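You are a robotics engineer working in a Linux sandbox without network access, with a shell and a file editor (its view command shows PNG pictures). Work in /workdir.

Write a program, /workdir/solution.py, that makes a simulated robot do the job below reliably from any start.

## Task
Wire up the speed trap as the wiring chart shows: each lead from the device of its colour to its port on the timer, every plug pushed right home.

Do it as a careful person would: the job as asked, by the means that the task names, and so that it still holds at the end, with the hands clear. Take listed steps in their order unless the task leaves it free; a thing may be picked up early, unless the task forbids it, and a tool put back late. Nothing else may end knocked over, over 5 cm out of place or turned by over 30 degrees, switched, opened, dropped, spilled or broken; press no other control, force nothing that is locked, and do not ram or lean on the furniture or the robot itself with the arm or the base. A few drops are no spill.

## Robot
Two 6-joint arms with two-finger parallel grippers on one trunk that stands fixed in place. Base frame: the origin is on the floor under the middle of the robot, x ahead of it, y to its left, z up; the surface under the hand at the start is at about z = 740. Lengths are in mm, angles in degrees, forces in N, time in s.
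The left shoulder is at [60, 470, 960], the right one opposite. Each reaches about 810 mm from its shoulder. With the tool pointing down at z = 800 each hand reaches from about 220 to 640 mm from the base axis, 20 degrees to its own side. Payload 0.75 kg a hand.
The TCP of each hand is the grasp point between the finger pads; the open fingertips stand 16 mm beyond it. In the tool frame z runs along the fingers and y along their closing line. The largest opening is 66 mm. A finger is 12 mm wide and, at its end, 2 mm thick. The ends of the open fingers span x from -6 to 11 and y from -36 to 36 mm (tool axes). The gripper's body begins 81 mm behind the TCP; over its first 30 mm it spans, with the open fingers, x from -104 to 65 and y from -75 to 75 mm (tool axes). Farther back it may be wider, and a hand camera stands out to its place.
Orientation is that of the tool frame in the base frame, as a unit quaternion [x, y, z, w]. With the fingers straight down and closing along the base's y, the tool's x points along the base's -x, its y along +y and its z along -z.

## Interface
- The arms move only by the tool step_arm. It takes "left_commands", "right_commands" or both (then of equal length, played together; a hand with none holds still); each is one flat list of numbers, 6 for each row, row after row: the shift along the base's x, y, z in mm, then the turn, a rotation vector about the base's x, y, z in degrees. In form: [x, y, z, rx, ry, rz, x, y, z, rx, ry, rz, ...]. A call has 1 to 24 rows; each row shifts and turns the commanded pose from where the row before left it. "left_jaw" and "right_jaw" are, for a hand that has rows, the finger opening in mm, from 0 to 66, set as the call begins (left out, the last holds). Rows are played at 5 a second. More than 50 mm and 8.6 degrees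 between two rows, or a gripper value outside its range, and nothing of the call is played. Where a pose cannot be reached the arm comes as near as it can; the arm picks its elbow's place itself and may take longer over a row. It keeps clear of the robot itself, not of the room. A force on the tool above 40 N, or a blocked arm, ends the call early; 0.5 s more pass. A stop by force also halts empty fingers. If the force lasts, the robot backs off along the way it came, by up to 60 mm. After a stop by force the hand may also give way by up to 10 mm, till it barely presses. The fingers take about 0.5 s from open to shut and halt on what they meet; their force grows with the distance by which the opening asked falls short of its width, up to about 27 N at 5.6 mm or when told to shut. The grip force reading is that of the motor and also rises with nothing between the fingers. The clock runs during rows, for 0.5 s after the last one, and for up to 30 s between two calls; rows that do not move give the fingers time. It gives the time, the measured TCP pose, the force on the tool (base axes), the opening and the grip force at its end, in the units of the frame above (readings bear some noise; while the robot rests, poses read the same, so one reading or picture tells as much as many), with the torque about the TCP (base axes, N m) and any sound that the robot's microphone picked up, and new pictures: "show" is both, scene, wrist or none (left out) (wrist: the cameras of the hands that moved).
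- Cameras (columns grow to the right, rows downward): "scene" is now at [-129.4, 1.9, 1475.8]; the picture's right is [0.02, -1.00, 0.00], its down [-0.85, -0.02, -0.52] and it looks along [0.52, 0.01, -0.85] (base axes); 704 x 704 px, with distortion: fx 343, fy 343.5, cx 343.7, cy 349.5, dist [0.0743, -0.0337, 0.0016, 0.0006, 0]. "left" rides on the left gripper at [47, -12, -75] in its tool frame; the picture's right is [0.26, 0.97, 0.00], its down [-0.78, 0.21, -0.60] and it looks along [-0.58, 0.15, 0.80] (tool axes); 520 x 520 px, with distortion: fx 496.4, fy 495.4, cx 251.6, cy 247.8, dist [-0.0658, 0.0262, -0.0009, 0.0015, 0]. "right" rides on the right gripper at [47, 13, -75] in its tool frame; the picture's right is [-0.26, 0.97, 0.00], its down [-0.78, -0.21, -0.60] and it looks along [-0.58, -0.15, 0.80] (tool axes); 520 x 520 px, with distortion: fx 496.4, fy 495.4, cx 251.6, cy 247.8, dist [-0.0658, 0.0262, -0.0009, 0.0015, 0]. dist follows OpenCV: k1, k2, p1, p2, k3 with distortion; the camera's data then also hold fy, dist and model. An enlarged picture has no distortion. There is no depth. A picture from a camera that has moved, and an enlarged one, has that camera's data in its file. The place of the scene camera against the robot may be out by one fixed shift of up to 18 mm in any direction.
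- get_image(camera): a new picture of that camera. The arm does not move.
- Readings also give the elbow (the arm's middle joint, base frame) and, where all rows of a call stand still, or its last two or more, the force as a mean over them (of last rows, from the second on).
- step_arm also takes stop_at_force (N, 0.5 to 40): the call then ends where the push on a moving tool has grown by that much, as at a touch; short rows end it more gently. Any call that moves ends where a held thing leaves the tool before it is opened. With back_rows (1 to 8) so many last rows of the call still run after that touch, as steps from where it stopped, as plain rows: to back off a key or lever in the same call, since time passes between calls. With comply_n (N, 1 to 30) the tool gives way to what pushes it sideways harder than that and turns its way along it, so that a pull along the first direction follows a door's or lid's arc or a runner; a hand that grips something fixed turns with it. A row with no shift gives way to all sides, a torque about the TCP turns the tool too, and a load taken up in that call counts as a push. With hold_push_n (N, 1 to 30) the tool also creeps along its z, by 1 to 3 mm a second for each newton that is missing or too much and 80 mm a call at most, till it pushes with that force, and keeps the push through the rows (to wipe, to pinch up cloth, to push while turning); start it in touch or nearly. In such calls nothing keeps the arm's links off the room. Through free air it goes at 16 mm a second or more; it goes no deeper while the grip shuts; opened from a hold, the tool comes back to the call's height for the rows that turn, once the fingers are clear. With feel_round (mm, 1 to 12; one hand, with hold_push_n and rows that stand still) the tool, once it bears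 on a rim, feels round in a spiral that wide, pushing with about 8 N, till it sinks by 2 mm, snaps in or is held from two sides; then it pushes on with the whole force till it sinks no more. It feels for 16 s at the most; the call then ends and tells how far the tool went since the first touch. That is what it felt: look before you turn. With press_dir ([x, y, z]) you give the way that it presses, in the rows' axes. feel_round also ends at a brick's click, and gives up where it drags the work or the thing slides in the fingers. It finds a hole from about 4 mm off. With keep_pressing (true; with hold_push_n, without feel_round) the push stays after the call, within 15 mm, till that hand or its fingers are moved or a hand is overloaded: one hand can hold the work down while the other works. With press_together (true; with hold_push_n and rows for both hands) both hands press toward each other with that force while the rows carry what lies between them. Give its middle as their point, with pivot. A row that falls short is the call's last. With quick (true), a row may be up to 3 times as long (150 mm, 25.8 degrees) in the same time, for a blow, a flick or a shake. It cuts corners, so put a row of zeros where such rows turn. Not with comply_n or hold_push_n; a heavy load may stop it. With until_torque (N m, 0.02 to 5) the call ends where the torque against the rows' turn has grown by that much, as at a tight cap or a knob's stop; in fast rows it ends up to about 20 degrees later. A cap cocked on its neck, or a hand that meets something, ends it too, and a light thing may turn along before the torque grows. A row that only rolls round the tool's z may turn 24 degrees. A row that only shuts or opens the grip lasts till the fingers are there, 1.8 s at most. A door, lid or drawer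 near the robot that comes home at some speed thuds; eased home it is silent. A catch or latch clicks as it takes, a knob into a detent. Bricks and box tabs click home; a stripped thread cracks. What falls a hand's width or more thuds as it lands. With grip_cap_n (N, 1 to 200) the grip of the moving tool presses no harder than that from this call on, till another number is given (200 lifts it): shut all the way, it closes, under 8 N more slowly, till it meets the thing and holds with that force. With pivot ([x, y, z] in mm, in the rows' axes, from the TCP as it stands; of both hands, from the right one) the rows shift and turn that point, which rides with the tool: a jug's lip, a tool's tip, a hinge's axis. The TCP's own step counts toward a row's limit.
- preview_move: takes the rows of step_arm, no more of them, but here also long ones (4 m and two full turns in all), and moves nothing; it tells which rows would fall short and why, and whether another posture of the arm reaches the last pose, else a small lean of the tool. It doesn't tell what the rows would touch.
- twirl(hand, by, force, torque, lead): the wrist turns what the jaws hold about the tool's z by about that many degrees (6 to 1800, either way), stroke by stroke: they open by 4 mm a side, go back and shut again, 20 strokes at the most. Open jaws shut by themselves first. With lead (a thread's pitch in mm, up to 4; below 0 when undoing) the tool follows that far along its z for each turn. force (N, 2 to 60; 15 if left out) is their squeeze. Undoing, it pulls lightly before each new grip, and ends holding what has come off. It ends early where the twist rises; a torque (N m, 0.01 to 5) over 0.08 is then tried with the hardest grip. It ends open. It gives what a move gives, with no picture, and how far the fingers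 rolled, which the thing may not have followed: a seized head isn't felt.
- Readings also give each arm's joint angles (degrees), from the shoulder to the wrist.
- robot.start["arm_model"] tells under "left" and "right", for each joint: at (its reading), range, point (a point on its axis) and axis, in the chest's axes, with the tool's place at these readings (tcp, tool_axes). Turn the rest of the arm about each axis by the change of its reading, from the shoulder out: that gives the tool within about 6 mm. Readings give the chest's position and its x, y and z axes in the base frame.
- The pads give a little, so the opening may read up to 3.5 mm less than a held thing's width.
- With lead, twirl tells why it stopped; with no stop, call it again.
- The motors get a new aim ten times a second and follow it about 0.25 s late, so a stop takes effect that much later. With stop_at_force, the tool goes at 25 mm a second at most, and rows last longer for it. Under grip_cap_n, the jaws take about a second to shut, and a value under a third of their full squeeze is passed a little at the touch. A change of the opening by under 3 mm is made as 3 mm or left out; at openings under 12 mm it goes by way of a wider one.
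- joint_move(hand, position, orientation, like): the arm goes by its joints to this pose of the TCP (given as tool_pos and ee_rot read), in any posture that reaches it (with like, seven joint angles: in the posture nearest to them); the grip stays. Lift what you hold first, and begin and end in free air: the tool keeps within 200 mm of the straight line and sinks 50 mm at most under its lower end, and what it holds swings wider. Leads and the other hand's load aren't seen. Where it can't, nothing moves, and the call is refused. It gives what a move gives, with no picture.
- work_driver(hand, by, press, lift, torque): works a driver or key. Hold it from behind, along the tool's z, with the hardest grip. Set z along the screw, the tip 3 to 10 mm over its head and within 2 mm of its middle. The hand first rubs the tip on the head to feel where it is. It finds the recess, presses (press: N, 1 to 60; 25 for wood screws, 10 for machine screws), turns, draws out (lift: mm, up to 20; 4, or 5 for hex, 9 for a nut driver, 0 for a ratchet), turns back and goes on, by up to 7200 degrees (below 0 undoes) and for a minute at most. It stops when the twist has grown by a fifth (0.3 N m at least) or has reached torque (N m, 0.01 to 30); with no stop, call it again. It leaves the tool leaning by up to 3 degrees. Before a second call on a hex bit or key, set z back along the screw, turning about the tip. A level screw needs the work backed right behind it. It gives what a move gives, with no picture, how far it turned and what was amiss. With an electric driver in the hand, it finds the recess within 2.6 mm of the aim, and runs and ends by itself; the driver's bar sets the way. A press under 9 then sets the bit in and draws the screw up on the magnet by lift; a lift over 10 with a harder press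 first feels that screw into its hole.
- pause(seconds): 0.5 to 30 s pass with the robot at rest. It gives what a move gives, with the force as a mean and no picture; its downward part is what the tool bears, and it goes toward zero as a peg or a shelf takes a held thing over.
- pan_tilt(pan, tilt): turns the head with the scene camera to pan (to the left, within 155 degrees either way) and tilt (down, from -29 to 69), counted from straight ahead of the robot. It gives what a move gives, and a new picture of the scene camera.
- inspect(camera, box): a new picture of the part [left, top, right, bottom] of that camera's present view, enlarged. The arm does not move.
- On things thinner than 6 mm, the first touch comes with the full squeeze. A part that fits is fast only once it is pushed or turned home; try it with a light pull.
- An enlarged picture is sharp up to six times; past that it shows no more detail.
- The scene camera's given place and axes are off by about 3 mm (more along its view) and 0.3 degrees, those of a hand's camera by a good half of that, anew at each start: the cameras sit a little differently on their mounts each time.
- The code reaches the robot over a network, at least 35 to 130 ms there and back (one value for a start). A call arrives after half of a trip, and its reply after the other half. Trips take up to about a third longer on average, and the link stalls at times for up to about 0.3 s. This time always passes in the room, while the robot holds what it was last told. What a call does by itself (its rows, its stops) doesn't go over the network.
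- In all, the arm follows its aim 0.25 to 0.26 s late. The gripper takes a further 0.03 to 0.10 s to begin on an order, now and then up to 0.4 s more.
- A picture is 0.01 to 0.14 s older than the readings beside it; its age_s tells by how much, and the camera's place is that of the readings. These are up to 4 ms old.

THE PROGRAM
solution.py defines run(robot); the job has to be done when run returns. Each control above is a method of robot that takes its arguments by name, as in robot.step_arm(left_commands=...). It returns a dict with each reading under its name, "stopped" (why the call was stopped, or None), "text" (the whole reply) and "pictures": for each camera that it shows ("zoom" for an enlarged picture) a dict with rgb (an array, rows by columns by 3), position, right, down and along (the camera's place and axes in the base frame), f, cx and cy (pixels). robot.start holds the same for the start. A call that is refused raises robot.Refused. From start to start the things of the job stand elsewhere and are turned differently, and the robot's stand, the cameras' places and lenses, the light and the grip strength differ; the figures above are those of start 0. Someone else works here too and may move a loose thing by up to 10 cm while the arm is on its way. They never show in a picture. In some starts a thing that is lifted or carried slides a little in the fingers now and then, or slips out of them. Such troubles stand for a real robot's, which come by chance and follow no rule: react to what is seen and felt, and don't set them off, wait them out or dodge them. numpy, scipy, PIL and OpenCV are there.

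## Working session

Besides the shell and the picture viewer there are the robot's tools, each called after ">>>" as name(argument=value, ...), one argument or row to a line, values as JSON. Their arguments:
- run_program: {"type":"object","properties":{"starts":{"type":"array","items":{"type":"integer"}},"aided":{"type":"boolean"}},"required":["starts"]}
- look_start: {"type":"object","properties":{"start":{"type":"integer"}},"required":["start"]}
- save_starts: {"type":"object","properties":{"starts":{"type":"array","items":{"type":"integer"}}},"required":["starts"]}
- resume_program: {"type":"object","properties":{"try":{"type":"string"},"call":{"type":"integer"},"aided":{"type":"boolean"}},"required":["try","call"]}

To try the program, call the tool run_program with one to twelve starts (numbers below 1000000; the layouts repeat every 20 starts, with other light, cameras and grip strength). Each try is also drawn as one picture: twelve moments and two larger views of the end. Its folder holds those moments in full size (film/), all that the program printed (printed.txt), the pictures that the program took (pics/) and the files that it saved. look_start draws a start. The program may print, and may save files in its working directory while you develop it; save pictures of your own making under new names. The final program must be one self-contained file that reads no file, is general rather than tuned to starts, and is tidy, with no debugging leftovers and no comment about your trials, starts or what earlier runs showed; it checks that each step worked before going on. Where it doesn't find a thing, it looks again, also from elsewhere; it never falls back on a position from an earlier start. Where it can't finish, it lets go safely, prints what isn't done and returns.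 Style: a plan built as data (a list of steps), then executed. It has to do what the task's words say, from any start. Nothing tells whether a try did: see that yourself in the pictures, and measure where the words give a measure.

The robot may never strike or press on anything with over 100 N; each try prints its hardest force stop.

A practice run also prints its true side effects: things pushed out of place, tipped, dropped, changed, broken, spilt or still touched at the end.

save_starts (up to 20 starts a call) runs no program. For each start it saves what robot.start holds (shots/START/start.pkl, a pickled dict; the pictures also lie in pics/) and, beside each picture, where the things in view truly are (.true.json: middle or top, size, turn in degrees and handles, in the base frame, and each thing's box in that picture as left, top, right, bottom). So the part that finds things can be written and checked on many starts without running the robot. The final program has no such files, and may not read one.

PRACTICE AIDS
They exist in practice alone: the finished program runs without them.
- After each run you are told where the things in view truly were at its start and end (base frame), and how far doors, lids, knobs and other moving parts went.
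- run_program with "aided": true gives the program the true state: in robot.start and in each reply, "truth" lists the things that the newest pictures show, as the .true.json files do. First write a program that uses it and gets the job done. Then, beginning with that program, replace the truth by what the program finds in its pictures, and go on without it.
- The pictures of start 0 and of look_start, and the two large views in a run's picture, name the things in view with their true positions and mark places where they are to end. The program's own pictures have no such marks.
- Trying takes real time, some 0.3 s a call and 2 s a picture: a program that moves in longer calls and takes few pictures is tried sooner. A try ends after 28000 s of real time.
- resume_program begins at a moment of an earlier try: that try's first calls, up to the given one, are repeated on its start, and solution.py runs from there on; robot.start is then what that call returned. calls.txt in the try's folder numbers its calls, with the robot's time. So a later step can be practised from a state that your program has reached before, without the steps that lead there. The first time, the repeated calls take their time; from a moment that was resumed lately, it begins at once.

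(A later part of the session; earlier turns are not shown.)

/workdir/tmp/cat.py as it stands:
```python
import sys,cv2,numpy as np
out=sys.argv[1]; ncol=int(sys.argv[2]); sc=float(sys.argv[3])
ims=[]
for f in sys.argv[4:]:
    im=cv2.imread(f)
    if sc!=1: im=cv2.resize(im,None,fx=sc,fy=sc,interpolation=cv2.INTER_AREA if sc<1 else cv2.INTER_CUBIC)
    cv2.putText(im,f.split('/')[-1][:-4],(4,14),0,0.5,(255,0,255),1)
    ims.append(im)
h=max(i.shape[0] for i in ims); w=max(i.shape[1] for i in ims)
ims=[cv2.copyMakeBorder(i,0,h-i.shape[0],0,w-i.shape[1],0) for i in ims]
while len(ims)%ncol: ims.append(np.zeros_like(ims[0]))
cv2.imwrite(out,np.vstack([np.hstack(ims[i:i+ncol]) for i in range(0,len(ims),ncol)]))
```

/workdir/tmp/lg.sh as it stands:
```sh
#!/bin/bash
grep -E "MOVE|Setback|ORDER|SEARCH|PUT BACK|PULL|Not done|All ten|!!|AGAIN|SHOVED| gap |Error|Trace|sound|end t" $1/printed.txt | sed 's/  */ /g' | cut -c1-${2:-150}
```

```bash
cd /workdir; cat src/j_job.py
```

```text
# ---------------------------------------------------------------- the job

@dataclass
class Stance:
    """How a hand holds a plug: the fingers' lean, and the roll about the pin at the port."""
    arm: Arm
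    tilt: float
    roll: float = 0.0
    cost: float = 0.0


# Leans and rolls, each with its drawback.
TILTS = {18: 0.0, 12: 0.8, 25: 1.0, 32: 2.5, 6: 3.0}
RELAY_TILTS = {**TILTS, 0: 3.5, 42: 5.0, -10: 5.0}
ROLLS = {0: 0.0, 10: 2.0, 20: 4.0}
HEAD_TURNS = ((0, 58), (12, 54), (-12, 54), (0, 48))
COVERED = 16.0
HOME_GAP = 0.8
DRAG_HEIGHT, PULL = 7.0, 55.0
MOVES_PER_PORT = 9


class Job:
    """What is known of the table, and the things that can be done on it."""

    def __init__(self, robot):
        self.robot = robot
        self.arms = [Arm(robot, "left"), Arm(robot, "right")]
        self.wide = self.panel = self.table = None
        self.surveyed = False
        self.loose = {}  # port: the lying plug that is meant for it
        self.gaps = {}  # port with a plug in it: how far that stands out, None while it is hidden
        self.vouched = {}  # port whose plug a hand camera saw home: what the head camera made of it
        self.seen_closely, self.mistaken = [], []
        self.laid = defaultdict(list)  # port: the spots to which its plug has been moved
        self.order = []  # the ports in the order in which they are to get their plugs
        self.setbacks, self.chance = 0, np.random.default_rng(0)
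        self.port_stances = lru_cache(maxsize=None)(self.port_stances)

    def other(self, arm):
        return self.arms[arm is self.arms[0]]

    def park(self):
        for arm in self.arms:
            arm.park()

    def is_home(self, port):
        gap = self.gaps.get(port, math.inf)
        return port in self.vouched if gap is None else gap < HOME_GAP + self.vouched.get(port, 0.0)

    def touched(self):
        self.surveyed, self.seen_closely, self.mistaken = False, [], []

    # -- looking

    def scene_zoom(self, point, half=62):
        middle = np.clip(self.wide.pixels(point), half, self.wide.size - half)
        box = [int(value) for value in np.r_[middle - half, middle + half]]
        return View(self.robot.inspect(camera="scene", box=box)["pictures"]["zoom"])

    def find_ports(self):
        self.park()
        if self.setbacks:
            pan, tilt = HEAD_TURNS[(self.setbacks - 1) % len(HEAD_TURNS)]
            self.robot.pan_tilt(pan=pan, tilt=tilt)
        self.wide = View(self.robot.get_image(camera="scene")["pictures"]["scene"])
        left, right = rough_row(self.wide)
        views = [self.scene_zoom(left + share * (right - left)) for share in (0.17, 0.5, 0.83)]
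        self.panel = find_panel(views, left, right)

    def calibrate(self, arm):
        panel = self.panel
        end = panel.span[arm.sign > 0] - arm.sign * 60
        for back, height, yaw in ((190, 130, 0), (150, 100, 20), (220, 160, -15)):
            place = Pose(panel.frame.place([-back, end, height]), tool_axes(panel.yaw - arm.sign * yaw, 22))
            if arm.ease(place) > 0 and arm.look_from(place, panel)[1] >= 4:
                return arm.park()
        raise Setback(f"the {arm.side} hand's camera does not find the devices")

    def survey(self):
        """Maps the table, sees which ports hold plugs, and finds the plugs for the others."""
        if self.surveyed:
            return
        self.park()
        panel = self.panel
        low, high = panel.span[0] - 110, panel.span[1] + 45
        views = [self.scene_zoom(panel.frame.place([-125, low + share * (high - low), 0])) for share in (0.18, 0.5, 0.82)]
        self.table = TableMap(views, panel, (-290, low), (0, high))
        for port in panel.ports.values():
            self.survey_port(port, most_central(views, port.frame.p))
        self.loose = {}
        for colour in KIND:
            ports = [port for port in panel.ends(colour) if port not in self.gaps]
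            if ports:
                self.share_out(ports, self.lying_plugs(colour)[:len(ports)])
        self.surveyed = True

    def survey_port(self, port, view):
        empty = locate_port(view, port.frame, port.kind, 1.5)[1] > 0.35
        gap = None if empty and port not in self.gaps else plug_gap([view], port)
        if gap is not None or (port in self.gaps and not empty):
            self.gaps[port] = gap
        else:
            self.forget(port)

    def forget(self, port):
        self.gaps.pop(port, None)
        self.vouched.pop(port, None)

    def lying_plugs(self, colour):
        close = [plug for plug in self.seen_closely if plug.colour == colour]
        known = close + [plug for plug in self.mistaken if plug.colour == colour]
        return close + [plug for plug in self.table.plugs(colour, FAINT_MERIT)
                        if all(apart(plug.pose, other.pose) > 10 for other in known)]

    def share_out(self, ports, plugs):
        """Each plug is meant for the port on its own side, so that the lead gets no twist."""
        if len(plugs) == 1:
            ports = sorted(ports, key=lambda port: np.linalg.norm(port.frame.p - plugs[0].pose.p))
        left = np.cross(UP, sum(plug.pose.R[:, 0] for plug in plugs) + 0.5 * self.panel.inward)
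        self.loose.update(zip(ports, sorted(plugs, key=lambda plug: -plug.pose.p @ left)))

    def close_map(self, arm, place, middle, reach):
        """The table round a point, as a hand's camera shows it from a place."""
        view, spot = arm.look_from(place, self.panel)[0], self.panel.frame.local(middle)[:2]
        return TableMap([view], self.panel, spot - reach, spot + reach, finger_hulls(arm.pose, WIDE))

    def search(self, colour):
        """Looks over the table with the hands' cameras for a plug that the head camera does not show."""
        panel, known = self.panel, [plug for plug in self.loose.values() if plug.colour == colour]
        self.surveyed = False
        for back in (70, 170, 260):
            for y in np.arange(panel.span[0] - 50, panel.span[1] + 50, 90):
                middle = panel.frame.place([-back, y, 0])
                arm = self.arms[int(middle[1] < 0)]
                places = (arm.facing(middle, tool_axes(panel.yaw, tilt), 240) for tilt in (-25, -10, 5, 20))
                place = next((place for place in places if arm.ease(place) > 0 and hand_is_clear(panel, place, WIDE)
                              and np.linalg.norm(place.p[:2]) > 250), None)
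                if place:
                    self.other(arm).park()
                    for plug in self.close_map(arm, place, middle, 110).plugs(colour):
                        if all(apart(plug.pose, other.pose) > 10 for other in known):
                            return self.seen_closely.append(plug)
        raise Setback(f"a {colour} plug is not to be found")

    def find_again(self, table, plug):
        """The pose of a plug in a map that is made from close by."""
        seen = next((seen for seen in table.plugs(plug.colour) if apart(seen.pose, plug.pose) < 15), None)
        if seen is None:
            guesses = [plug.pose @ level_pose([x, y, 0], 0) for x in (-3, 3) for y in (-3, 3)]
            seen = find_plug(table.views, plug.colour, guesses, LYING_DOUBT, table.covers)
        self.surveyed = False
        if seen.body_clearness < 0.25:
            self.mistaken.append(plug)
            raise Setback(f"the {plug.colour} plug is not where it was seen")
        if seen.pose.R[:, 0] @ plug.pose.R[:, 0] < 0.85:
            self.seen_closely = [seen] + [other for other in self.seen_closely if other is not plug]
            raise Setback(f"the {plug.colour} plug points another way than it seemed")
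        return lying_flat(seen.pose, self.panel)

    # -- choosing

    def whim(self):
        """A random drawback, so that a choice that has failed is not simply made again."""
        return self.chance.uniform(0, 4 * self.setbacks)

    def obstacles(self, plug):
        return self.table.obstacles(plug, {port.colour for port in self.gaps})

    def port_stances(self, port):
        """The ways in which a hand reaches a port, the easiest first."""
        found = []
        for arm, tilt, roll in product(self.arms, TILTS, [0] if port.kind == "flat" else ROLLS):
            near, home = (tool_at_port(port, usual_hold(tilt), -arm.sign * roll, depth) for depth in (-45, PIN[port.kind]))
            ease = arm.ease(near.shifted(30 * UP), home.shifted(3 * self.panel.inward))
            if ease > 0 and hand_is_clear(self.panel, home):
                found.append(Stance(arm, tilt, -arm.sign * roll, TILTS[tilt] + ROLLS[roll] + 0.15 * max(20 - ease, 0)))
        if not found:
            raise Setback(f"neither hand reaches {port.name}")
        return sorted(found, key=lambda stance: stance.cost)

    def can_take(self, arm, tool, width, margin=0.0):
        return (hand_is_clear(self.panel, tool, width) and fingers_miss(self.gaps, tool, width)
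                and arm.ease(tool.shifted(CARRY_HEIGHT * UP), tool) > margin)

    def hover_place(self, arm, plug, grip, tool):
        """A place over a plug from which the hand sees it, turned as it will take it."""
        if not grip.remote:
            tool = tool.shifted(middle_of(plug.pose) - tool.place(FINGERTIP) - AXIS_HEIGHT * UP)
        places = (backed_off(tool, distance, 16) for distance in (62, 100, 130))
        return next((place for place in places if hand_is_clear(self.panel, place, WIDE) and arm.ease(place) > -3), None)

    def takes(self, plug, stances, choice):
        """The pairs of a stance and a grip with which a plug can be taken, the best first."""
        for stance, grip in sorted(product(stances, choice), key=lambda pair: pair[0].cost + pair[1].cost + self.whim()):
            tool = plug.pose @ grip.hold(stance.tilt).inverse()
            if self.can_take(stance.arm, tool, grip.opening) and self.hover_place(stance.arm, plug, grip, tool):
                yield stance, grip

    def direct_take(self, port, tolerance):
        """How the plug for a port can go there in one move, if it is free and within one hand's reach."""
        plug = self.loose[port]
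        obstacles = self.obstacles(plug)
        tolerance -= burden(self.table, plug, obstacles)
        choice = [grip for grip in grips(self.table, plug, obstacles) if grip.firm and grip.cost < tolerance]
        for stance, grip in self.takes(plug, self.port_stances(port), choice):
            if hand_is_clear(self.panel, tool_at_port(port, grip.hold(stance.tilt), stance.roll, PIN[port.kind])):
                return stance, grip
        return None

    def watch_place(self, watcher, port):
        for (yaw, tilt), distance in product(((68, 37), (60, 35), (76, 37), (52, 32)), range(310, 520, 30)):
            place = watcher.facing(port.frame.p, tool_axes(self.panel.yaw - watcher.sign * yaw, tilt), distance)
            if watcher.ease(place) > 0:
                return place
        raise Setback(f"the {watcher.side} hand finds no place from which to watch {port.name}")

    def spots(self, port, plug, cords, loops, dragged):
        """Places on the table for a plug as (drawback, pose, the turn that its cord will give it), the best
        first: bare, near, not tried yet, where none of these cords will lie, and on the same side of these
        loops as its partner."""
        table, panel = self.table, self.panel
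        obstacles = self.obstacles(plug)
        to_come = blurred(np.max([table.stroke(cord, 6) for cord in cords], 0), 5) if cords else 0 * obstacles
        taken = np.max([obstacles, to_come, ~table.shown], 0).astype(np.float32)
        points = table.points[::6, ::6]
        x, y, _ = np.moveaxis(panel.frame.local(points), -1, 0)
        way, ground = np.linalg.norm(points - plug.pose.p, axis=-1), blurred(obstacles, 6)
        crossed = np.mean([sampled(ground, table.index(middle_of(plug.pose) + share * (points - plug.pose.p)))
                           for share in np.linspace(0, 1, 12)], 0)
        cost = way * (0.4 + crossed * (4 if dragged else 1.5)) + 0.15 * np.maximum(-x - 110, 0)
        partner = panel.partner(port)
        partner_pose = self.loose[partner].pose if partner in self.loose else slid(partner.frame, -20)
        side = np.sign(panel.across(port.frame) - panel.across(partner.frame))
        cost += 1.5 * np.clip(15 - side * (y - panel.across(partner_pose)), 0, 40)
        for loop in loops:
            inside = table.area(loop)
            cost += 40 * np.abs(inside[::6, ::6] - table.under(inside, partner_pose, (-BODY_MIDDLE,) * 2, (0, 0)))
        for tried in self.laid[port]:
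            cost += 50 * np.exp(-(np.linalg.norm(points - tried.p, axis=-1) / 35) ** 2)
        cost[(x > -42) | (x < -200) | (y > panel.span[1]) | (way < 14) | (way > (90 if dragged else 500))] = math.inf
        present, found = wrapped(heading(plug.pose.R[:, 0]) - panel.yaw), []
        root = slid(table.cord(plug)[:16][-1], -30).p
        cost += 1.5 * np.maximum((points - plug.pose.p) @ unit(root - plug.pose.p) - 45, 0)
        bearing = np.degrees(np.arctan2(points[..., 1] - root[1], points[..., 0] - root[0]))
        liked = present + 35 * np.tanh(wrapped(bearing - heading(plug.pose.p - root)) / 35)
        for yaw in range(-75, 76, 15):
            if abs(wrapped(yaw - present)) <= 125:
                u, v = kernel_axes(56, yaw)
                room = ((u > -34) & (u < 16) & (v < THICKNESS[port.kind] / 2 + 9)) + 0.06 * ((u < 26) & (v < 28))
                spring = wrapped(liked - yaw)
                total = cost + cv2.filter2D(taken, -1, room)[::6, ::6] + np.abs(spring) + 0.3 * abs(yaw) + 5 * self.whim()
                found += [(total[at], points[at], yaw, spring[at]) for at in zip(*np.nonzero(total < math.inf))]
        for value, point, yaw, spring in sorted(found, key=lambda spot: spot[0]):
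            yield value, level_pose(point, panel.yaw + yaw), spring

    def free_spot(self, port, plug, arm, hold, dragged=False):
        """Where this hand best lays a plug down; if it can, where one move will take it to its port."""
        cords, loops = Forecast(self.panel, self.table, self.loose).before(port, self.order)
        takers = {(stance.arm, stance.tilt) for stance in self.port_stances(port)}

        @lru_cache(maxsize=None)
        def beyond_reach(x, y, yaw):
            pose = level_pose([x, y, plug.pose.p[2]], yaw)
            return not any(self.can_take(taker, pose @ usual_hold(tilt).inverse(), 28, 4) for taker, tilt in takers)

        least, best = math.inf, None
        for cost, spot, spring in self.spots(port, plug, cords, loops, dragged):
            if cost > least:
                break
            recoil = 15 * unit(plug.pose.p - spot.p)
            lies = [swung(spot, 0.8 * spring + doubt).shifted(recoil) for doubt in (-30, -12, 12, 30)]
            misses = sum(beyond_reach(*(12 * np.rint(np.r_[lie.p[:2], heading(lie.R[:, 0])] / 12))) for lie in lies)
            cost += misses * (7 if dragged or cords else 70)
            if cost < least and self.can_take(arm, spot @ hold.inverse(), 28, 3):
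                least, best = cost, spot
        if best is None:
            raise Setback(f"there is no free place for the {plug.colour} plug")
        return best

    # -- doing

    def pick(self, plug, stance, grip):
        """Shuts the fingers on a lying plug. Returns how it sits in the tool's frame."""
        arm, hold = stance.arm, grip.hold(stance.tilt)
        table = self.close_map(arm, self.hover_place(arm, plug, grip, plug.pose @ hold.inverse()), middle_of(plug.pose), 70)
        lying = plug.pose if grip.remote else self.find_again(table, plug)
        tool = (lying @ hold.inverse()).shifted((lying @ grip.place).R[:, 1] * (grip.gaps[0] - grip.gaps[1]) / 2)
        arm.play([STILL], jaw=grip.opening)
        arm.go(tool.shifted(50 * UP), tool.shifted(24 * UP), speed=15)
        arm.go(tool.shifted(15 * UP), speed=5, trust=0.6)
        self.touched()
        arm.go(tool.shifted(-1.0 * UP), speed=4, trust=0.0, stop_at_force=25)
        arm.relax()
        arm.play([STILL] * 4, jaw=0)
        if not arm.holds:
            raise Setback(f"the {arm.side} hand has missed the {plug.colour} plug")
        return hold.shifted((arm.pose.local((lying @ grip.place).p) - (hold @ grip.place).p) * [1, 0, 1])

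    def lay_down(self, arm, tool, height):
        """Carries what a hand holds at a height over the table to where the tool has this pose."""
        arm.go(arm.pose.shifted(max(tool.p[2] + height - arm.pose.p[2], 1.0) * UP), speed=15, trust=0.0)
        arm.go(tool.shifted(height * UP), tool.shifted(min(height, 15) * UP), speed=6 if height < 15 else 20)
        arm.go(tool.shifted(1.5 * UP), speed=5, trust=0.0, stop_at_force=25)
        arm.relax(jaw=arm.width + 11)
        arm.shift(-60 * arm.pose.R[:, 2], 15)

    def relay(self, port, spot=None):
        """Moves the plug for a port to this spot or a good one on the table. From under a cord it is dragged out."""
        plug = self.loose[port]
        obstacles = self.obstacles(plug)
        stances = [Stance(arm, tilt, cost=cost + 0.5 * (arm.sign * plug.pose.p[1] < 0))
                   for arm in self.arms for tilt, cost in RELAY_TILTS.items()]
        for stance, grip in self.takes(plug, stances, grips(self.table, plug, obstacles)):
            hold = grip.hold(stance.tilt)
            dragged = not spot and (grip.thickness < THICKNESS[port.kind] or grip.cost + burden(self.table, plug, obstacles) > COVERED)
            if grip.remote:
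                goal = plug.pose.shifted(-PULL * nearest_pose(self.table, plug, (plug.pose @ grip.place).p).R[:, 0])
            else:
                goal = spot or self.free_spot(port, plug, stance.arm, hold, dragged)
            if self.can_take(stance.arm, goal @ hold.inverse(), grip.opening, -3):
                self.pick(plug, stance, grip)
                self.laid[port].append(goal)
                height = DRAG_HEIGHT if dragged else min(16 + apart(goal, plug.pose) / 2, CARRY_HEIGHT - AXIS_HEIGHT)
                return self.lay_down(stance.arm, goal @ hold.inverse(), height)
        raise Setback(f"no hand can take the {plug.colour} plug")

    def unhook(self):
        """Frees the loose leads that are hooked into each other."""
        for _ in range(len(CHART)):
            self.survey()
            moves = hooks(self.table, self.loose)
            if not moves:
                return
            self.relay(*moves[0])

    def put_back(self, port, stance):
        """Takes the held plug away from its port and lays it on the table."""
        arm, hold = stance.arm, usual_hold(stance.tilt)
        arm.shift(-25 * self.panel.inward, 5)
        below = Plug(port.colour, lying_flat(slid(port.frame, -70), self.panel), None)
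        self.lay_down(arm, self.free_spot(port, below, arm, hold) @ hold.inverse(), CARRY_HEIGHT - AXIS_HEIGHT)

    def plug_in(self, port, stance, grip):
        arm, watcher = stance.arm, self.other(stance.arm)
        place = self.watch_place(watcher, port)
        insertion = Insertion(self.panel, port, arm, watcher, self.pick(self.loose[port], stance, grip), stance.roll)
        check_hold(arm, port.kind)
        arm.go(arm.pose.shifted((CARRY_HEIGHT - AXIS_HEIGHT) * UP), speed=15, trust=0.0)
        try:
            arm.go(insertion.tool_at(-45).shifted(30 * UP), insertion.tool_at(-26), speed=20)
            check_hold(arm, port.kind)
            watcher.look_from(place, self.panel)
            insertion.insert()
        except Setback:
            watcher.park()
            if arm.holds:
                self.put_back(port, stance)
            raise
        self.gaps[port] = None
        insertion.drive_home()
        insertion.let_go()

    def reseat(self, port):
        """Looks closely at a plug that may not be home. Pushes it again, or else takes it out."""
        stance = self.port_stances(port)[0]
        watcher = self.other(stance.arm)
        insertion = Insertion(self.panel, port, stance.arm, watcher, None, stance.roll)
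        place = self.watch_place(watcher, port)
        gap = insertion.look_closely(stance.tilt, place)
        if gap is not None and gap < HOME_GAP:
            self.vouched[port] = max(self.gaps[port] or 0.0, 0.0)
            return self.park()
        self.touched()
        barely_in = gap is not None and PIN[port.kind] - gap < 6.5
        for back in [BODY_GRIP] * int(barely_in) + [SHOULDER_GRIP]:
            if gap is not None and gap > HOME_GAP:
                insertion.push_again(stance.tilt, back, gap)
                gap = insertion.look_closely(stance.tilt, place)
        if gap is None:
            self.forget(port)
        elif gap > HOME_GAP:
            watcher.park()
            insertion.pull_out(stance.tilt, gap)
            self.forget(port)
            self.put_back(port, stance)

    def wire(self, port):
        """Gets a plug home in this port. Plugs that its cord would cover are first moved aside."""
        relays, cleared = 0, {port}
        self.order = self.order[self.order.index(port):]
        for moves in range(MOVES_PER_PORT + 1):
            self.survey()
            if self.is_home(port):
                return
            if moves == MOVES_PER_PORT:
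                raise Setback(f"the plug for {port.name} is not home after {moves} moves")
            if port in self.gaps:
                self.reseat(port)
                continue
            if port not in self.loose:
                self.search(port.colour)
                continue
            take = self.direct_take(port, COVERED * 2 ** max(relays - 1, 0))
            if take is None:
                relays += 1
                self.relay(port)
                continue
            cords = Forecast(self.panel, self.table, self.loose).cords(port.colour, [port])
            in_the_way = [other for other, plug in self.loose.items()
                          if other not in cleared and covering(cords, plug.pose) > 0.4
                          and not grips(self.table, plug, self.obstacles(plug))[0].remote]
            if in_the_way and self.setbacks < 2:
                cleared.add(in_the_way[0])
                self.relay(in_the_way[0])
            else:
                self.plug_in(port, *take)

    def withdraw(self):
        """Puts down what a hand holds, lifts the hands clear and parks them."""
        self.surveyed = False
        for arm in self.arms if self.panel else ():
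            ahead, _, height = self.panel.frame.local(arm.pose.place(FINGERTIP))
            if arm.holds and ahead < -40 and height > 8:
                arm.shift((4 - height) * UP, 5, stop_at_force=25)
            if height < 75:
                arm.relax(jaw=max(arm.width + 10, 22) if arm.width < 20 else None)
                arm.shift(-60 * arm.pose.R[:, 2], 15)
        self.park()
```

```bash
cd /workdir; ls -la --time-style=full-iso runs/028_start324 | tail -15; ls -la --time-style=full-iso runs/028_start324/pics | tail -8; for s in 222 526 627 733 838 1150 1254; do echo $s $(ls --time-style=+%H:%M -l runs/028_start$s/d0* | awk '{print $6}' | sed -n '1p;$p') $(tail -c 30 runs/028_start$s/printed.txt); done; ls -la runs/028_start120; free -m; dmesg 2>/dev/null | tail -5; cat /sys/fs/cgroup/memory.events 2>/dev/null; cat /sys/fs/cgroup/memory.peak /sys/fs/cgroup/memory.max
```

```text
-rw-r--r--  1 agent agent  65616 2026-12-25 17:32:43.983580486 +0000 d020_hover.jpg
-rw-r--r--  1 agent agent 146192 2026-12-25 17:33:22.446576967 +0000 d021_m.jpg
-rw-r--r--  1 agent agent 146593 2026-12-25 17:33:30.557737579 +0000 d022_m.jpg
-rw-r--r--  1 agent agent 151255 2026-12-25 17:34:01.854292384 +0000 d023_m.jpg
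-rw-r--r--  1 agent agent  77151 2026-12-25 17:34:19.416740006 +0000 d024_survey.jpg
-rw-r--r--  1 agent agent  76923 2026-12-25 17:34:25.609922535 +0000 d025_hover.jpg
-rw-r--r--  1 agent agent 141860 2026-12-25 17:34:50.790629246 +0000 d026_m.jpg
-rw-r--r--  1 agent agent 142621 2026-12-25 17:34:57.572071636 +0000 d027_m.jpg
-rw-r--r--  1 agent agent 142993 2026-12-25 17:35:25.110817844 +0000 d028_m.jpg
drwxr-xr-x  2 agent agent   4096 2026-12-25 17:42:20.471026619 +0000 film
-rw-r--r--  1 agent agent 824187 1970-01-01 00:00:00.000000000 +0000 film.png
-rw-r--r--  1 agent agent 267345 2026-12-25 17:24:45.075187425 +0000 panel.pkl
drwxr-xr-x  2 agent agent   4096 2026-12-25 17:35:37.070557168 +0000 pics
-rw-r--r--  1 agent agent  11917 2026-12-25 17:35:25.111009099 +0000 printed.txt
-rw-r--r--  1 agent agent 102395 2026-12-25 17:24:04.258762921 +0000 solution.py
-rw-r--r-- 1 agent agent    196 1970-01-01 00:00:00.000000000 +0000 289_zoom.json
-rw-r--r-- 1 agent agent 373972 1970-01-01 00:00:00.000000000 +0000 289_zoom.png
-rw-r--r-- 1 agent agent    195 1970-01-01 00:00:00.000000000 +0000 296_zoom.json
-rw-r--r-- 1 agent agent 523919 1970-01-01 00:00:00.000000000 +0000 296_zoom.png
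-rw-r--r-- 1 agent agent    196 1970-01-01 00:00:00.000000000 +0000 297_zoom.json
-rw-r--r-- 1 agent agent 551803 1970-01-01 00:00:00.000000000 +0000 297_zoom.png
-rw-r--r-- 1 agent agent    196 1970-01-01 00:00:00.000000000 +0000 298_zoom.json
-rw-r--r-- 1 agent agent 511706 1970-01-01 00:00:00.000000000 +0000 298_zoom.png
222 17:26 18:11 end t=1026
526 17:26 18:23 end t=1752
627 17:24 18:10 end t=1010
733 17:24 18:07 end t=900
838 17:25 18:13 end t=1126
1150 17:26 18:09 end t=923
1254 17:24 18:12 end t=1114
total 6648
drwxr-xr-x  4 agent agent   4096 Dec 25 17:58 .
drwxr-xr-x 93 agent agent   4096 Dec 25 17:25 ..
drwxr-xr-x  2 agent agent  24576 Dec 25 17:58 .link
-rw-r--r--  1 agent agent  83938 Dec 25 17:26 d001_survey.jpg
-rw-r--r--  1 agent agent  78879 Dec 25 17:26 d002_hover.jpg
-rw-r--r--  1 agent agent 156376 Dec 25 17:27 d003_m.jpg
-rw-r--r--  1 agent agent 156795 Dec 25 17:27 d004_m.jpg
-rw-r--r--  1 agent agent 156211 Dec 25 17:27 d005_m.jpg
-rw-r--r--  1 agent agent 100101 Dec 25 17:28 d006_survey.jpg
-rw-r--r--  1 agent agent  75793 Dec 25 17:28 d007_hover.jpg
-rw-r--r--  1 agent agent  83208 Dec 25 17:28 d008_survey.jpg
-rw-r--r--  1 agent agent  79787 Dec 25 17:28 d009_hover.jpg
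-rw-r--r--  1 agent agent 156736 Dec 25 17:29 d010_m.jpg
-rw-r--r--  1 agent agent 156558 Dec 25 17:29 d011_m.jpg
-rw-r--r--  1 agent agent 160294 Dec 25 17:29 d012_m.jpg
-rw-r--r--  1 agent agent  82736 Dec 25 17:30 d013_survey.jpg
-rw-r--r--  1 agent agent  81778 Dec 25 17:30 d014_hover.jpg
-rw-r--r--  1 agent agent 162183 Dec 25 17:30 d015_m.jpg
-rw-r--r--  1 agent agent 160579 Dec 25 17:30 d016_m.jpg
-rw-r--r--  1 agent agent 161210 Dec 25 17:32 d017_m.jpg
-rw-r--r--  1 agent agent  93063 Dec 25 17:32 d018_survey.jpg
-rw-r--r--  1 agent agent  80035 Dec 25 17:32 d019_hover.jpg
-rw-r--r--  1 agent agent  82737 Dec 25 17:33 d020_survey.jpg
-rw-r--r--  1 agent agent  76298 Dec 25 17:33 d021_hover.jpg
-rw-r--r--  1 agent agent 157902 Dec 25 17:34 d022_m.jpg
-rw-r--r--  1 agent agent 158317 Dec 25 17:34 d023_m.jpg
-rw-r--r--  1 agent agent 161921 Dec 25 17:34 d024_m.jpg
-rw-r--r--  1 agent agent  81441 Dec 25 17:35 d025_survey.jpg
-rw-r--r--  1 agent agent  82171 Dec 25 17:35 d026_hover.jpg
-rw-r--r--  1 agent agent 162072 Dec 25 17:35 d027_m.jpg
-rw-r--r--  1 agent agent 160249 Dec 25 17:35 d028_m.jpg
-rw-r--r--  1 agent agent 158098 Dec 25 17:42 d029_m.jpg
-rw-r--r--  1 agent agent 158080 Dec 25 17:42 d030_m.jpg
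-rw-r--r--  1 agent agent 157014 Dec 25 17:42 d031_m.jpg
-rw-r--r--  1 agent agent  80624 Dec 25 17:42 d032_survey.jpg
-rw-r--r--  1 agent agent  86062 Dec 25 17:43 d033_hover.jpg
-rw-r--r--  1 agent agent 163078 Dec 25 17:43 d034_m.jpg
-rw-r--r--  1 agent agent 160391 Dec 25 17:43 d035_m.jpg
-rw-r--r--  1 agent agent  82360 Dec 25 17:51 d036_survey.jpg
-rw-r--r--  1 agent agent  83913 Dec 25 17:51 d037_hover.jpg
-rw-r--r--  1 agent agent  81113 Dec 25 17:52 d038_survey.jpg
-rw-r--r--  1 agent agent  85261 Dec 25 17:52 d039_hover.jpg
-rw-r--r--  1 agent agent 162287 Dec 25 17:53 d040_m.jpg
-rw-r--r--  1 agent agent 160555 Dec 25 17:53 d041_m.jpg
-rw-r--r--  1 agent agent 160714 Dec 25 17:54 d042_m.jpg
-rw-r--r--  1 agent agent  84031 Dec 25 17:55 d043_survey.jpg
-rw-r--r--  1 agent agent  81332 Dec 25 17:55 d044_hover.jpg
-rw-r--r--  1 agent agent  83092 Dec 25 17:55 d045_survey.jpg
-rw-r--r--  1 agent agent  82473 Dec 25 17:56 d046_hover.jpg
-rw-r--r--  1 agent agent  83534 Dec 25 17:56 d047_survey.jpg
-rw-r--r--  1 agent agent  84258 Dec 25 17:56 d048_hover.jpg
-rw-r--r--  1 agent agent 165913 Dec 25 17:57 d049_m.jpg
-rw-r--r--  1 agent agent 162577 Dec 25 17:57 d050_m.jpg
-rw-r--r--  1 agent agent 160990 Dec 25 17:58 d051_m.jpg
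-rw-r--r--  1 agent agent  81445 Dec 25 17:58 d052_survey.jpg
-rw-r--r--  1 agent agent 267345 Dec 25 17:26 panel.pkl
drwxr-xr-x  2 agent agent  12288 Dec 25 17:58 pics
-rw-r--r--  1 agent agent  20914 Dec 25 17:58 printed.txt
-rw-r--r--  1 agent agent 102395 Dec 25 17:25 solution.py
               total        used        free      shared  buff/cache   available
Mem:            3984         365        3463          13         390        3619
Swap:              0           0           0cat: /sys/fs/cgroup/memory.peak: No such file or directory
cat: /sys/fs/cgroup/memory.max: No such file or directory
```

```bash
cd /workdir; grep -n "" runs/028_start526/printed.txt | sed -n '/^[0-9]*: 934.8/,$p' | cut -c1-230 | head -60
```

```text
247: 934.8 SURVEY d056 home 9 tDC IN:-0.4/0.83 POWER:0.3/0.87 tSTART:-0.4/0.82 START:-0.3/0.54 tRESET:-0.5/0.77 RESET:-0.4/0.52 DISPLAY:-0.4/0.56 tFINISH:-0.4/0.80 FINISH:-0.4/0.51 | b0.75
248: 934.8 MOVE plug blue timer OUT right tilt 25 roll 0 (-51 -198 6) grip 20/0 (6.5, 6.5) cost 5.2 burden 5.2 
249: 942.1   learn 2 [-0.33  0.32 -0.24  1.25  0.15  0.   14.04  2.66 -2.82]
250: 942.1   hover d057 moved [ 0.61 -0.3   0.32]
251: 950.6   down [ 0.45  0.08  0.29 -0.   -0.16 -0.35] [1.  1.3 0.9]
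252: 953.7   width 16.9
253: 962.4   learn 6 [ 0.87  0.3  -0.08 -2.55  0.39  0.57 15.67  2.56 -3.21]
254: 966.3   approach (-21, -18) [-17.51   1.48   0.08] [-0.13 -0.27  0.41] [-4.9 -7.7  1. ]
255: 966.3   measure d058 n 1 q [0.69, 0.62] sup [0.68 0.75 0.3  0.7  0.75 0.53] moved [ 0.23  0.32 -1.76  0.17  0.6   0.41] tip [-17.27   1.87  -1.77] [0.05 0.33 0.82] anch [0.03 0.14 0.03] [0.51 0.24 0.06]
256: 970.6   approach (-14, -11) [-10.77   1.55   0.18] [ 0.15 -0.2   0.07] [-4.2 -7.3  1.7]
257: 970.6   measure d059 n 1 q [0.64, 0.59] sup [0.66 0.68 0.41 0.75 0.75 0.5 ] moved [ 0.15 -0.14 -0.1  -0.11 -0.06  0.04] tip [-10.62   1.41   0.09] [ 0.05 -0.26  0.11] anch [-0.01  0.01 -0.01] [0.62 0.04 0.51]
258: 977.3   approach (-7, -4, -1.5) [-1.44  0.06  1.51] [-0.06  0.05 -0.  ] [-3.7 -7.5  1. ]
259: 987.3   approach (-7, -4, -1.5) [-2.25 -0.33  1.99] [-0.06 -0.3  -0.09] [-5.5 -6.4  1.1]
260: 997.6   approach (-7, -4, -1.5) [-2.64 -0.5  -0.87] [-0.16  0.   -0.03] [-2.  -2.6  1.8]
261: 999.9   approach (3,) [ 0.48 -0.63 -2.46] [-0.39 -0.04  0.18] [-5.2 -7.3  0.6]
262:1001.9   push 3 [ 1.13 -1.17 -1.75] [-0.4   0.12  0.06] [-7.9 -5.1  4.8] 16.9
263:1003.9   push 6 [ 2.06 -0.42 -1.31] [-0.7  -0.36  0.5 ] [-10.8  -7.1   0. ] 16.9
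264:1005.8   push 8 [ 3.28 -0.04 -1.56] [-0.32 -0.45  0.34] [-7.7  1.7  1.7] 16.9
265:1008.0   push 11 [ 4.42 -0.16 -1.61] [-0.78 -0.35  0.64] [-14.7  -4.9  -1.2] 16.9
266:1010.2   push 14 [ 5.28 -0.14 -1.55] [-0.41 -0.49  0.2 ] [-10.1   5.9   0. ] 16.9
267:1012.5   push 17 [ 5.78 -0.13 -1.51] [-0.69 -0.56  0.69] [-21.1  -7.   -3.3] 16.9
268:1014.3   push 19 [ 9.63 -0.46  0.17] [-0.36 -0.7   0.66] [-18.5  -0.2  -4.8] 16.9
269:1014.3   measure d060 n 21 q [] sup [0.53 0.75 0.   0.41 0.4  0.  ] moved [-2.01  0.55  0.64 -0.28  1.07  0.56] tip [7.62 0.18 0.63] [-0.63  0.37  1.23] anch [-0.01  0.01 -0.01] [0.62 0.04 0.51]
270:1018.3   push 21 [ 7.59 -0.46  0.46] [-0.43 -0.15  0.44] [-7.9 -9.2 -1.6] 16.9
271:1020.3   push 24 [ 7.73 -0.37  0.2 ] [-0.25 -0.62  0.39] [-1.4  7.2  0.2] 16.9
272:1022.5   push 27 [ 7.7  -0.61  0.14] [-0.19 -1.28  0.83] [ 0.1 14.2  0.4] 16.9
273:1022.5   letgo [ 7.7  -0.61  0.14] [ 0.1 14.2  0.4] 16.9
274:1034.5 SURVEY d061 home 9 tDC IN:-0.4/0.83 POWER:0.3/0.87 tSTART:-0.4/0.82 START:-0.3/0.53 tRESET:0.7/0.80 RESET:-0.4/0.53 tOUT:None/0.04 DISPLAY:-0.4/0.58 tFINISH:-0.5/0.80 FINISH:-0.4/0.51 | 
275:1040.6   learn 3 [ 0.87  0.3  -0.09 -2.55  0.4   0.57 15.6   2.58 -3.24]
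276:1044.8   learn 0 [-0.33  0.32 -0.24  1.25  0.15  0.   14.04  2.66 -2.82]
277:1044.8   gap d062 None timer OUT [[0.06 0.04 0.  ]
278: [0.27 0.03 0.  ]]
279:1052.3 SURVEY d063 home 9 tDC IN:-0.4/0.83 POWER:0.3/0.87 tSTART:0.1/0.80 START:-0.3/0.53 tRESET:0.8/0.77 RESET:0.2/0.53 tOUT:None/0.05 DISPLAY:-0.3/0.57 tFINISH:0.0/0.79 FINISH:-0.4/0.51 | 
280:1052.3 SEARCH blue
281:1058.5   learn 1 [-0.33  0.32 -0.24  1.25  0.15  0.   14.04  2.66 -2.82]
282:1061.6   learn 2 [-0.36  0.32 -0.19  1.3   0.13 -0.04 14.19  2.93 -2.48]
283:1064.6   learn 4 [-0.38  0.33 -0.16  1.31  0.1  -0.06 14.15  3.1  -2.35]
284:1072.7   learn 5 [ 0.86  0.31 -0.11 -2.57  0.4   0.58 15.45  2.59 -3.29]
285:1077.0   learn 3 [ 0.86  0.32 -0.13 -2.57  0.41  0.58 15.35  2.61 -3.29]
286:1080.9   learn 2 [ 0.84  0.33 -0.15 -2.57  0.42  0.57 15.23  2.57 -3.19]
287:1084.6   learn 2 [ 0.82  0.33 -0.16 -2.56  0.43  0.55 15.08  2.5  -3.16]
288:1088.1   learn 1 [ 0.82  0.33 -0.16 -2.56  0.43  0.55 15.08  2.5  -3.16]
289:1093.3   learn 0 [-0.38  0.33 -0.16  1.31  0.1  -0.06 14.15  3.1  -2.35]
290:1095.8   learn 0 [-0.38  0.33 -0.16  1.31  0.1  -0.06 14.15  3.1  -2.35]
291:1098.6   learn 0 [-0.38  0.33 -0.16  1.31  0.1  -0.06 14.15  3.1  -2.35]
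292:1106.4   learn 5 [ 0.82  0.33 -0.14 -2.56  0.42  0.56 15.13  2.51 -3.12]
293:1110.7   learn 0 [ 0.82  0.33 -0.14 -2.56  0.42  0.56 15.13  2.51 -3.12]
294:1114.2   learn 0 [ 0.82  0.33 -0.14 -2.56  0.42  0.56 15.13  2.51 -3.12]
295:1117.8   learn 0 [ 0.82  0.33 -0.14 -2.56  0.42  0.56 15.13  2.51 -3.12]
296:1121.3   learn 0 [ 0.82  0.33 -0.14 -2.56  0.42  0.56 15.13  2.51 -3.12]
297:1126.5   learn 0 [-0.38  0.33 -0.16  1.31  0.1  -0.06 14.15  3.1  -2.35]
298:1128.7   learn 0 [-0.38  0.33 -0.16  1.31  0.1  -0.06 14.15  3.1  -2.35]
299:1131.3   learn 0 [-0.38  0.33 -0.16  1.31  0.1  -0.06 14.15  3.1  -2.35]
300:1139.5   learn 0 [ 0.82  0.33 -0.14 -2.56  0.42  0.56 15.13  2.51 -3.12]
301:1143.0   learn 0 [ 0.82  0.33 -0.14 -2.56  0.42  0.56 15.13  2.51 -3.12]
302:1146.4   learn 0 [ 0.82  0.33 -0.14 -2.56  0.42  0.56 15.13  2.51 -3.12]
303:1149.8   learn 0 [ 0.82  0.33 -0.14 -2.56  0.42  0.56 15.13  2.51 -3.12]
304:1153.1   learn 0 [ 0.82  0.33 -0.14 -2.56  0.42  0.56 15.13  2.51 -3.12]
305:Setback in 'plug the blue lead into timer OUT': a blue plug is not to be found
306:1153.1 WITHDRAW
```

```bash
cd /workdir; for s in 120 425 941 1043; do echo == $s $(ls --time-style=+%H:%M -l runs/028_start$s/d0* 2>/dev/null| awk '{print $6}' | sed -n '1p;$p'); tmp/lg.sh runs/028_start$s 130 | grep -v ORDER; tail -2 runs/028_start$s/printed.txt | cut -c1-200; done
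```

```text
== 120 17:26 17:58
 17.1 MOVE plug white timer DC IN left tilt 18 roll 0 (-57 117 24) grip 18/0 (6.5, 6.5) cost 0.0 burden 0.0 
 76.1 MOVE shift yellow RESET left tilt 18 roll 0.0 (-77 267 7) grip 18/0 (6.5, 6.5) cost 0.0 burden 0.0 to (-46 243 -0)
 102.9 MOVE plug white POWER left tilt 12 roll 0 (-76 160 22) grip 18/-0 (6.5, 6.5) cost 0.0 burden 0.0 
 159.8 MOVE plug green START left tilt 18 roll 0 (-56 -71 -13) grip 18/0 (6.5, 6.5) cost 0.0 burden 0.0 
 234.7 MOVE shift red timer FINISH left tilt 18 roll 0.0 (-58 37 -7) grip 18/0 (6.5, 6.5) cost 0.0 burden 0.0 to (-100 27 -15)
 262.8 MOVE plug green timer START left tilt 18 roll 0 (-78 -103 -60) grip 18/0 (6.5, 6.5) cost 0.0 burden 2.5 
 324.1 MOVE plug blue DISPLAY right tilt 18 roll 0 (-75 -219 22) grip 18/0 (6.5, 6.5) cost 0.0 burden 3.0 
 390.3 MOVE plug blue timer OUT right tilt 25 roll 0 (-91 -176 19) grip 18/0 (6.5, 6.5) cost 0.0 burden 0.0 
 487.9 !! stopped right stopped in row 5 (right hand): the arm was blocked; the commanded pose [2.8 5.2 4.8]
 498.7 MOVE relay red FINISH left tilt 18 roll 0.0 (-71 -8 -11) grip 18/-0 (6.5, 6.5) cost 0.0 burden 0.0 to (-124 -39 -15)
 533.6 MOVE plug red FINISH right tilt 18 roll 0 (-126 -40 -13) grip 18/0 (6.5, 6.5) cost 0.0 burden 0.0 
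 604.5 MOVE relay red timer FINISH left tilt 18 roll 0.0 (-94 40 45) grip 18/-0 (6.5, 6.5) cost 0.0 burden 24.2 drag (-52 3 30)
 637.1 MOVE relay red timer FINISH left tilt 18 roll 0.0 (-53 4 33) grip 20/-0 (6.5, 6.5) cost 1.1 burden 16.7 drag (-88 -21 30)
 668.5 MOVE plug red timer FINISH right tilt 18 roll 0 (-90 -16 37) grip 18/0 (6.5, 6.5) cost 0.0 burden 0.0 
 737.6 MOVE plug yellow timer RESET left tilt 18 roll 0 (-69 221 9) grip 18/0 (6.5, 6.5) cost 0.0 burden 0.0 
 737.6 MOVE plug yellow timer RESET left tilt 18 roll 0 (-69 221 9) grip 18/0 (6.5, 6.5) cost 0.0 burden 0.0 
 743.9   learn 3 [ 0.56 -0.42 -0.1  -0.51  1.97 -1.   -4.51 -4.96 -7.88]
== 425 17:25 17:57
 17.2 MOVE relay red FINISH left tilt 18 roll 0.0 (-63 -8 -21) grip 18/0 (6.5, 6.5) cost 0.0 burden 0.0 to (-106 -141 -45)
 51.0 MOVE plug red FINISH right tilt 18 roll 0 (-104 -140 -44) grip 18/0 (6.5, 6.5) cost 0.0 burden 0.0 
 116.1 MOVE shift green timer START right tilt 18 roll 0.0 (-57 -97 -11) grip 18/0 (6.5, 6.5) cost 0.0 burden 0.0 to (-100 -63 -0)
 146.9 MOVE plug red timer FINISH right tilt 32 roll 0 (-43 42 39) grip 18/0 (6.5, 6.5) cost 0.0 burden 0.0 
 208.3 MOVE shift white timer DC IN left tilt 18 roll 0.0 (-92 100 -17) grip 18/0 (6.5, 6.5) cost 0.0 burden 0.0 to (-70 105 -15)
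 235.3 MOVE plug yellow timer RESET left tilt 18 roll 0 (-63 230 -32) grip 18/-0 (6.5, 6.5) cost 0.0 burden 0.0 
 351.2 MOVE plug yellow RESET left tilt 18 roll 0 (-38 276 52) grip 18/0 (6.5, 6.5) cost 0.0 burden 0.0 
 415.6 MOVE plug white timer DC IN left tilt 18 roll 0 (-70 105 -14) grip 18/-0 (6.5, 6.5) cost 0.0 burden 0.0 
 521.5 MOVE plug white POWER left tilt 12 roll 0 (-50 160 0) grip 18/0 (6.5, 6.5) cost 0.0 burden 0.0 
 594.6 MOVE plug green START left tilt 18 roll 0 (-68 -49 -6) grip 15/0 (6.5, 6.5) cost 1.1 burden 0.0 
Setback in 'plug the green lead into START': the left hand does not hold the plug
 626.5 MOVE plug green START left tilt 18 roll 0 (-69 -51 -8) grip 13/0 (6.5, 6.5) cost 3.7 burden 0.0 
Setback in 'plug the green lead into START': the left hand does not hold the plug
 656.7 MOVE plug green START left tilt 12 roll 0 (-69 -50 -9) grip 13/-0 (6.5, 6.5) cost 3.1 burden 0.0 
Setback in 'plug the green lead into START': the left hand does not hold the plug
 687.4 MOVE plug green START left tilt 12 roll 0 (-69 -51 -10) grip 13/0 (6.5, 6.5) cost 3.1 burden 0.0 
Setback in 'plug the green lead into START': the left hand does not hold the plug
 717.3 MOVE relay green timer START right tilt 18 roll 0.0 (-98 -56 4) grip 18/-0 (3.8, 6.5) cost 3.2 burden 16.5 drag (-142 -69 -
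 738.0   width 10.8
 743.5   down [-0.36 -1.3   0.94 -0.07 -0.    0.02] [ 3.6  6.2 -3.6]
== 941 17:25 17:43
 17.7 MOVE unhook green timer START right tilt 18 roll 0.0 (-112 -129 17) grip 18/-0 (6.5, 6.5) cost 0.0 burden 0.0 to (-107 -202 
 48.9 MOVE plug white timer DC IN left tilt 18 roll 0 (-82 74 0) grip 18/-0 (6.5, 6.5) cost 0.0 burden 0.0 
 108.2 MOVE plug white POWER left tilt 12 roll 0 (-63 133 -1) grip 18/-0 (6.5, 6.5) cost 0.0 burden 0.0 
 171.3 MOVE plug blue DISPLAY right tilt 18 roll 0 (-49 -231 -8) grip 18/0 (6.5, 6.5) cost 0.0 burden 0.0 
 232.3 MOVE plug green START left tilt 18 roll 0 (-113 -89 16) grip 18/-0 (6.5, 6.5) cost 0.0 burden 0.0 
 308.9 MOVE relay red FINISH left tilt 18 roll 0.0 (-68 -55 -8) grip 18/0 (6.5, 6.5) cost 0.0 burden 0.0 to (-106 -39 45)
 345.5 MOVE shift blue timer OUT right tilt 18 roll 0.0 (-27 -174 -13) grip 18/0 (6.5, 6.5) cost 0.0 burden 0.0 to (-64 -189 -15)
 374.0 MOVE plug red FINISH right tilt 25 roll 0 (-100 -38 25) grip 18/0 (6.5, 6.5) cost 0.0 burden 0.0 
 431.8   measure d031 n 21 q [] sup [0.39 0.23 0.   0.83 0.5  0.  ] moved [-1.71  0.64  1.71 -0.34  0.83  0.66] tip [14.39  1.49  1.76] [-0.79  0.28  1.17] anch [0.07 0.01 0.12] [-0.01 -0.24  0.42]
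 431.8   letgo [14.41  0.68  0.23] [-24.4  -4.3  -1.8] 10.6
== 1043 17:25 17:43
 17.9 MOVE unhook blue timer OUT right tilt 18 roll 0.0 (-26 -171 -0) grip 18/-0 (6.5, 6.5) cost 0.6 burden 0.0 to (-53 -74 28)
 49.0 MOVE plug white timer DC IN left tilt 18 roll 0 (-89 128 24) grip 18/0 (6.5, 6.5) cost 0.0 burden 0.0 
 118.6 !! stopped left stopped in row 4 (left hand): the arm was blocked; the commanded pose [-3.4 4.5 -0.6]
 127.8 SHOVED [ 8.7 -1.94 -0.65] [-30.1 8.7 2.3] 10.6
 137.0 MOVE plug white POWER left tilt 18 roll 0 (-104 182 36) grip 18/0 (6.5, 6.5) cost 0.0 burden 11.3 
 193.7 MOVE relay green START right tilt 18 roll 0.0 (-78 -62 18) grip 18/-0 (6.5, 6.5) cost 0.6 burden 0.0 to (-118 -50 -0)
 222.8 MOVE plug green START left tilt 18 roll 0 (-115 -45 11) grip 18/-0 (6.5, 6.5) cost 0.0 burden 0.0 
 304.2 MOVE shift red timer FINISH left tilt 18 roll 0.0 (-87 34 6) grip 18/0 (6.5, 6.5) cost 0.0 burden 0.0 to (-100 22 -0)
 331.6 MOVE plug green timer START left tilt 25 roll 0 (-80 -127 -53) grip 18/0 (6.5, 6.5) cost 0.0 burden 0.0 
 394.8 MOVE plug blue timer OUT right tilt 25 roll 0 (-53 -75 20) grip 18/-0 (6.5, 6.5) cost 0.0 burden 0.0 
 452.4   measure d034 n 1 q [] sup [0.7  0.69 0.   0.83 0.78 0.  ] moved [ 0.51 -0.1  -0.58 -0.59 -0.25  0.07] tip [ 9.59 -0.1  -0.72] [-0.74 -1.09  0.41] anch [-0.09  0.25 -0.23] [ 0.65 -0.36  1.2 ]
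 452.4   letgo [ 9.58 -0.01 -0.17] [-12.4   7.2  -6.4] 16.7
```

```bash
cd /workdir; ls runs/028_start526/d05[6-9]* runs/028_start526/d06*; python3 tmp/cat.py tmp/a.png 2 0.75 runs/028_start526/d056_survey.jpg runs/028_start526/d061_survey.jpg runs/028_start526/d059_m.jpg runs/028_start526/d060_m.jpg runs/028_start526/d062_gap.jpg
```

```text
runs/028_start526/d056_survey.jpg
runs/028_start526/d057_hover.jpg
runs/028_start526/d058_m.jpg
runs/028_start526/d059_m.jpg
runs/028_start526/d060_m.jpg
runs/028_start526/d061_survey.jpg
runs/028_start526/d062_gap.jpg
runs/028_start526/d063_survey.jpg
runs/028_start526/d064_survey.jpg
runs/028_start526/d065_survey.jpg
runs/028_start526/d066_survey.jpg
runs/028_start526/d067_survey.jpg
runs/028_start526/d068_survey.jpg
runs/028_start526/d069_survey.jpg
```

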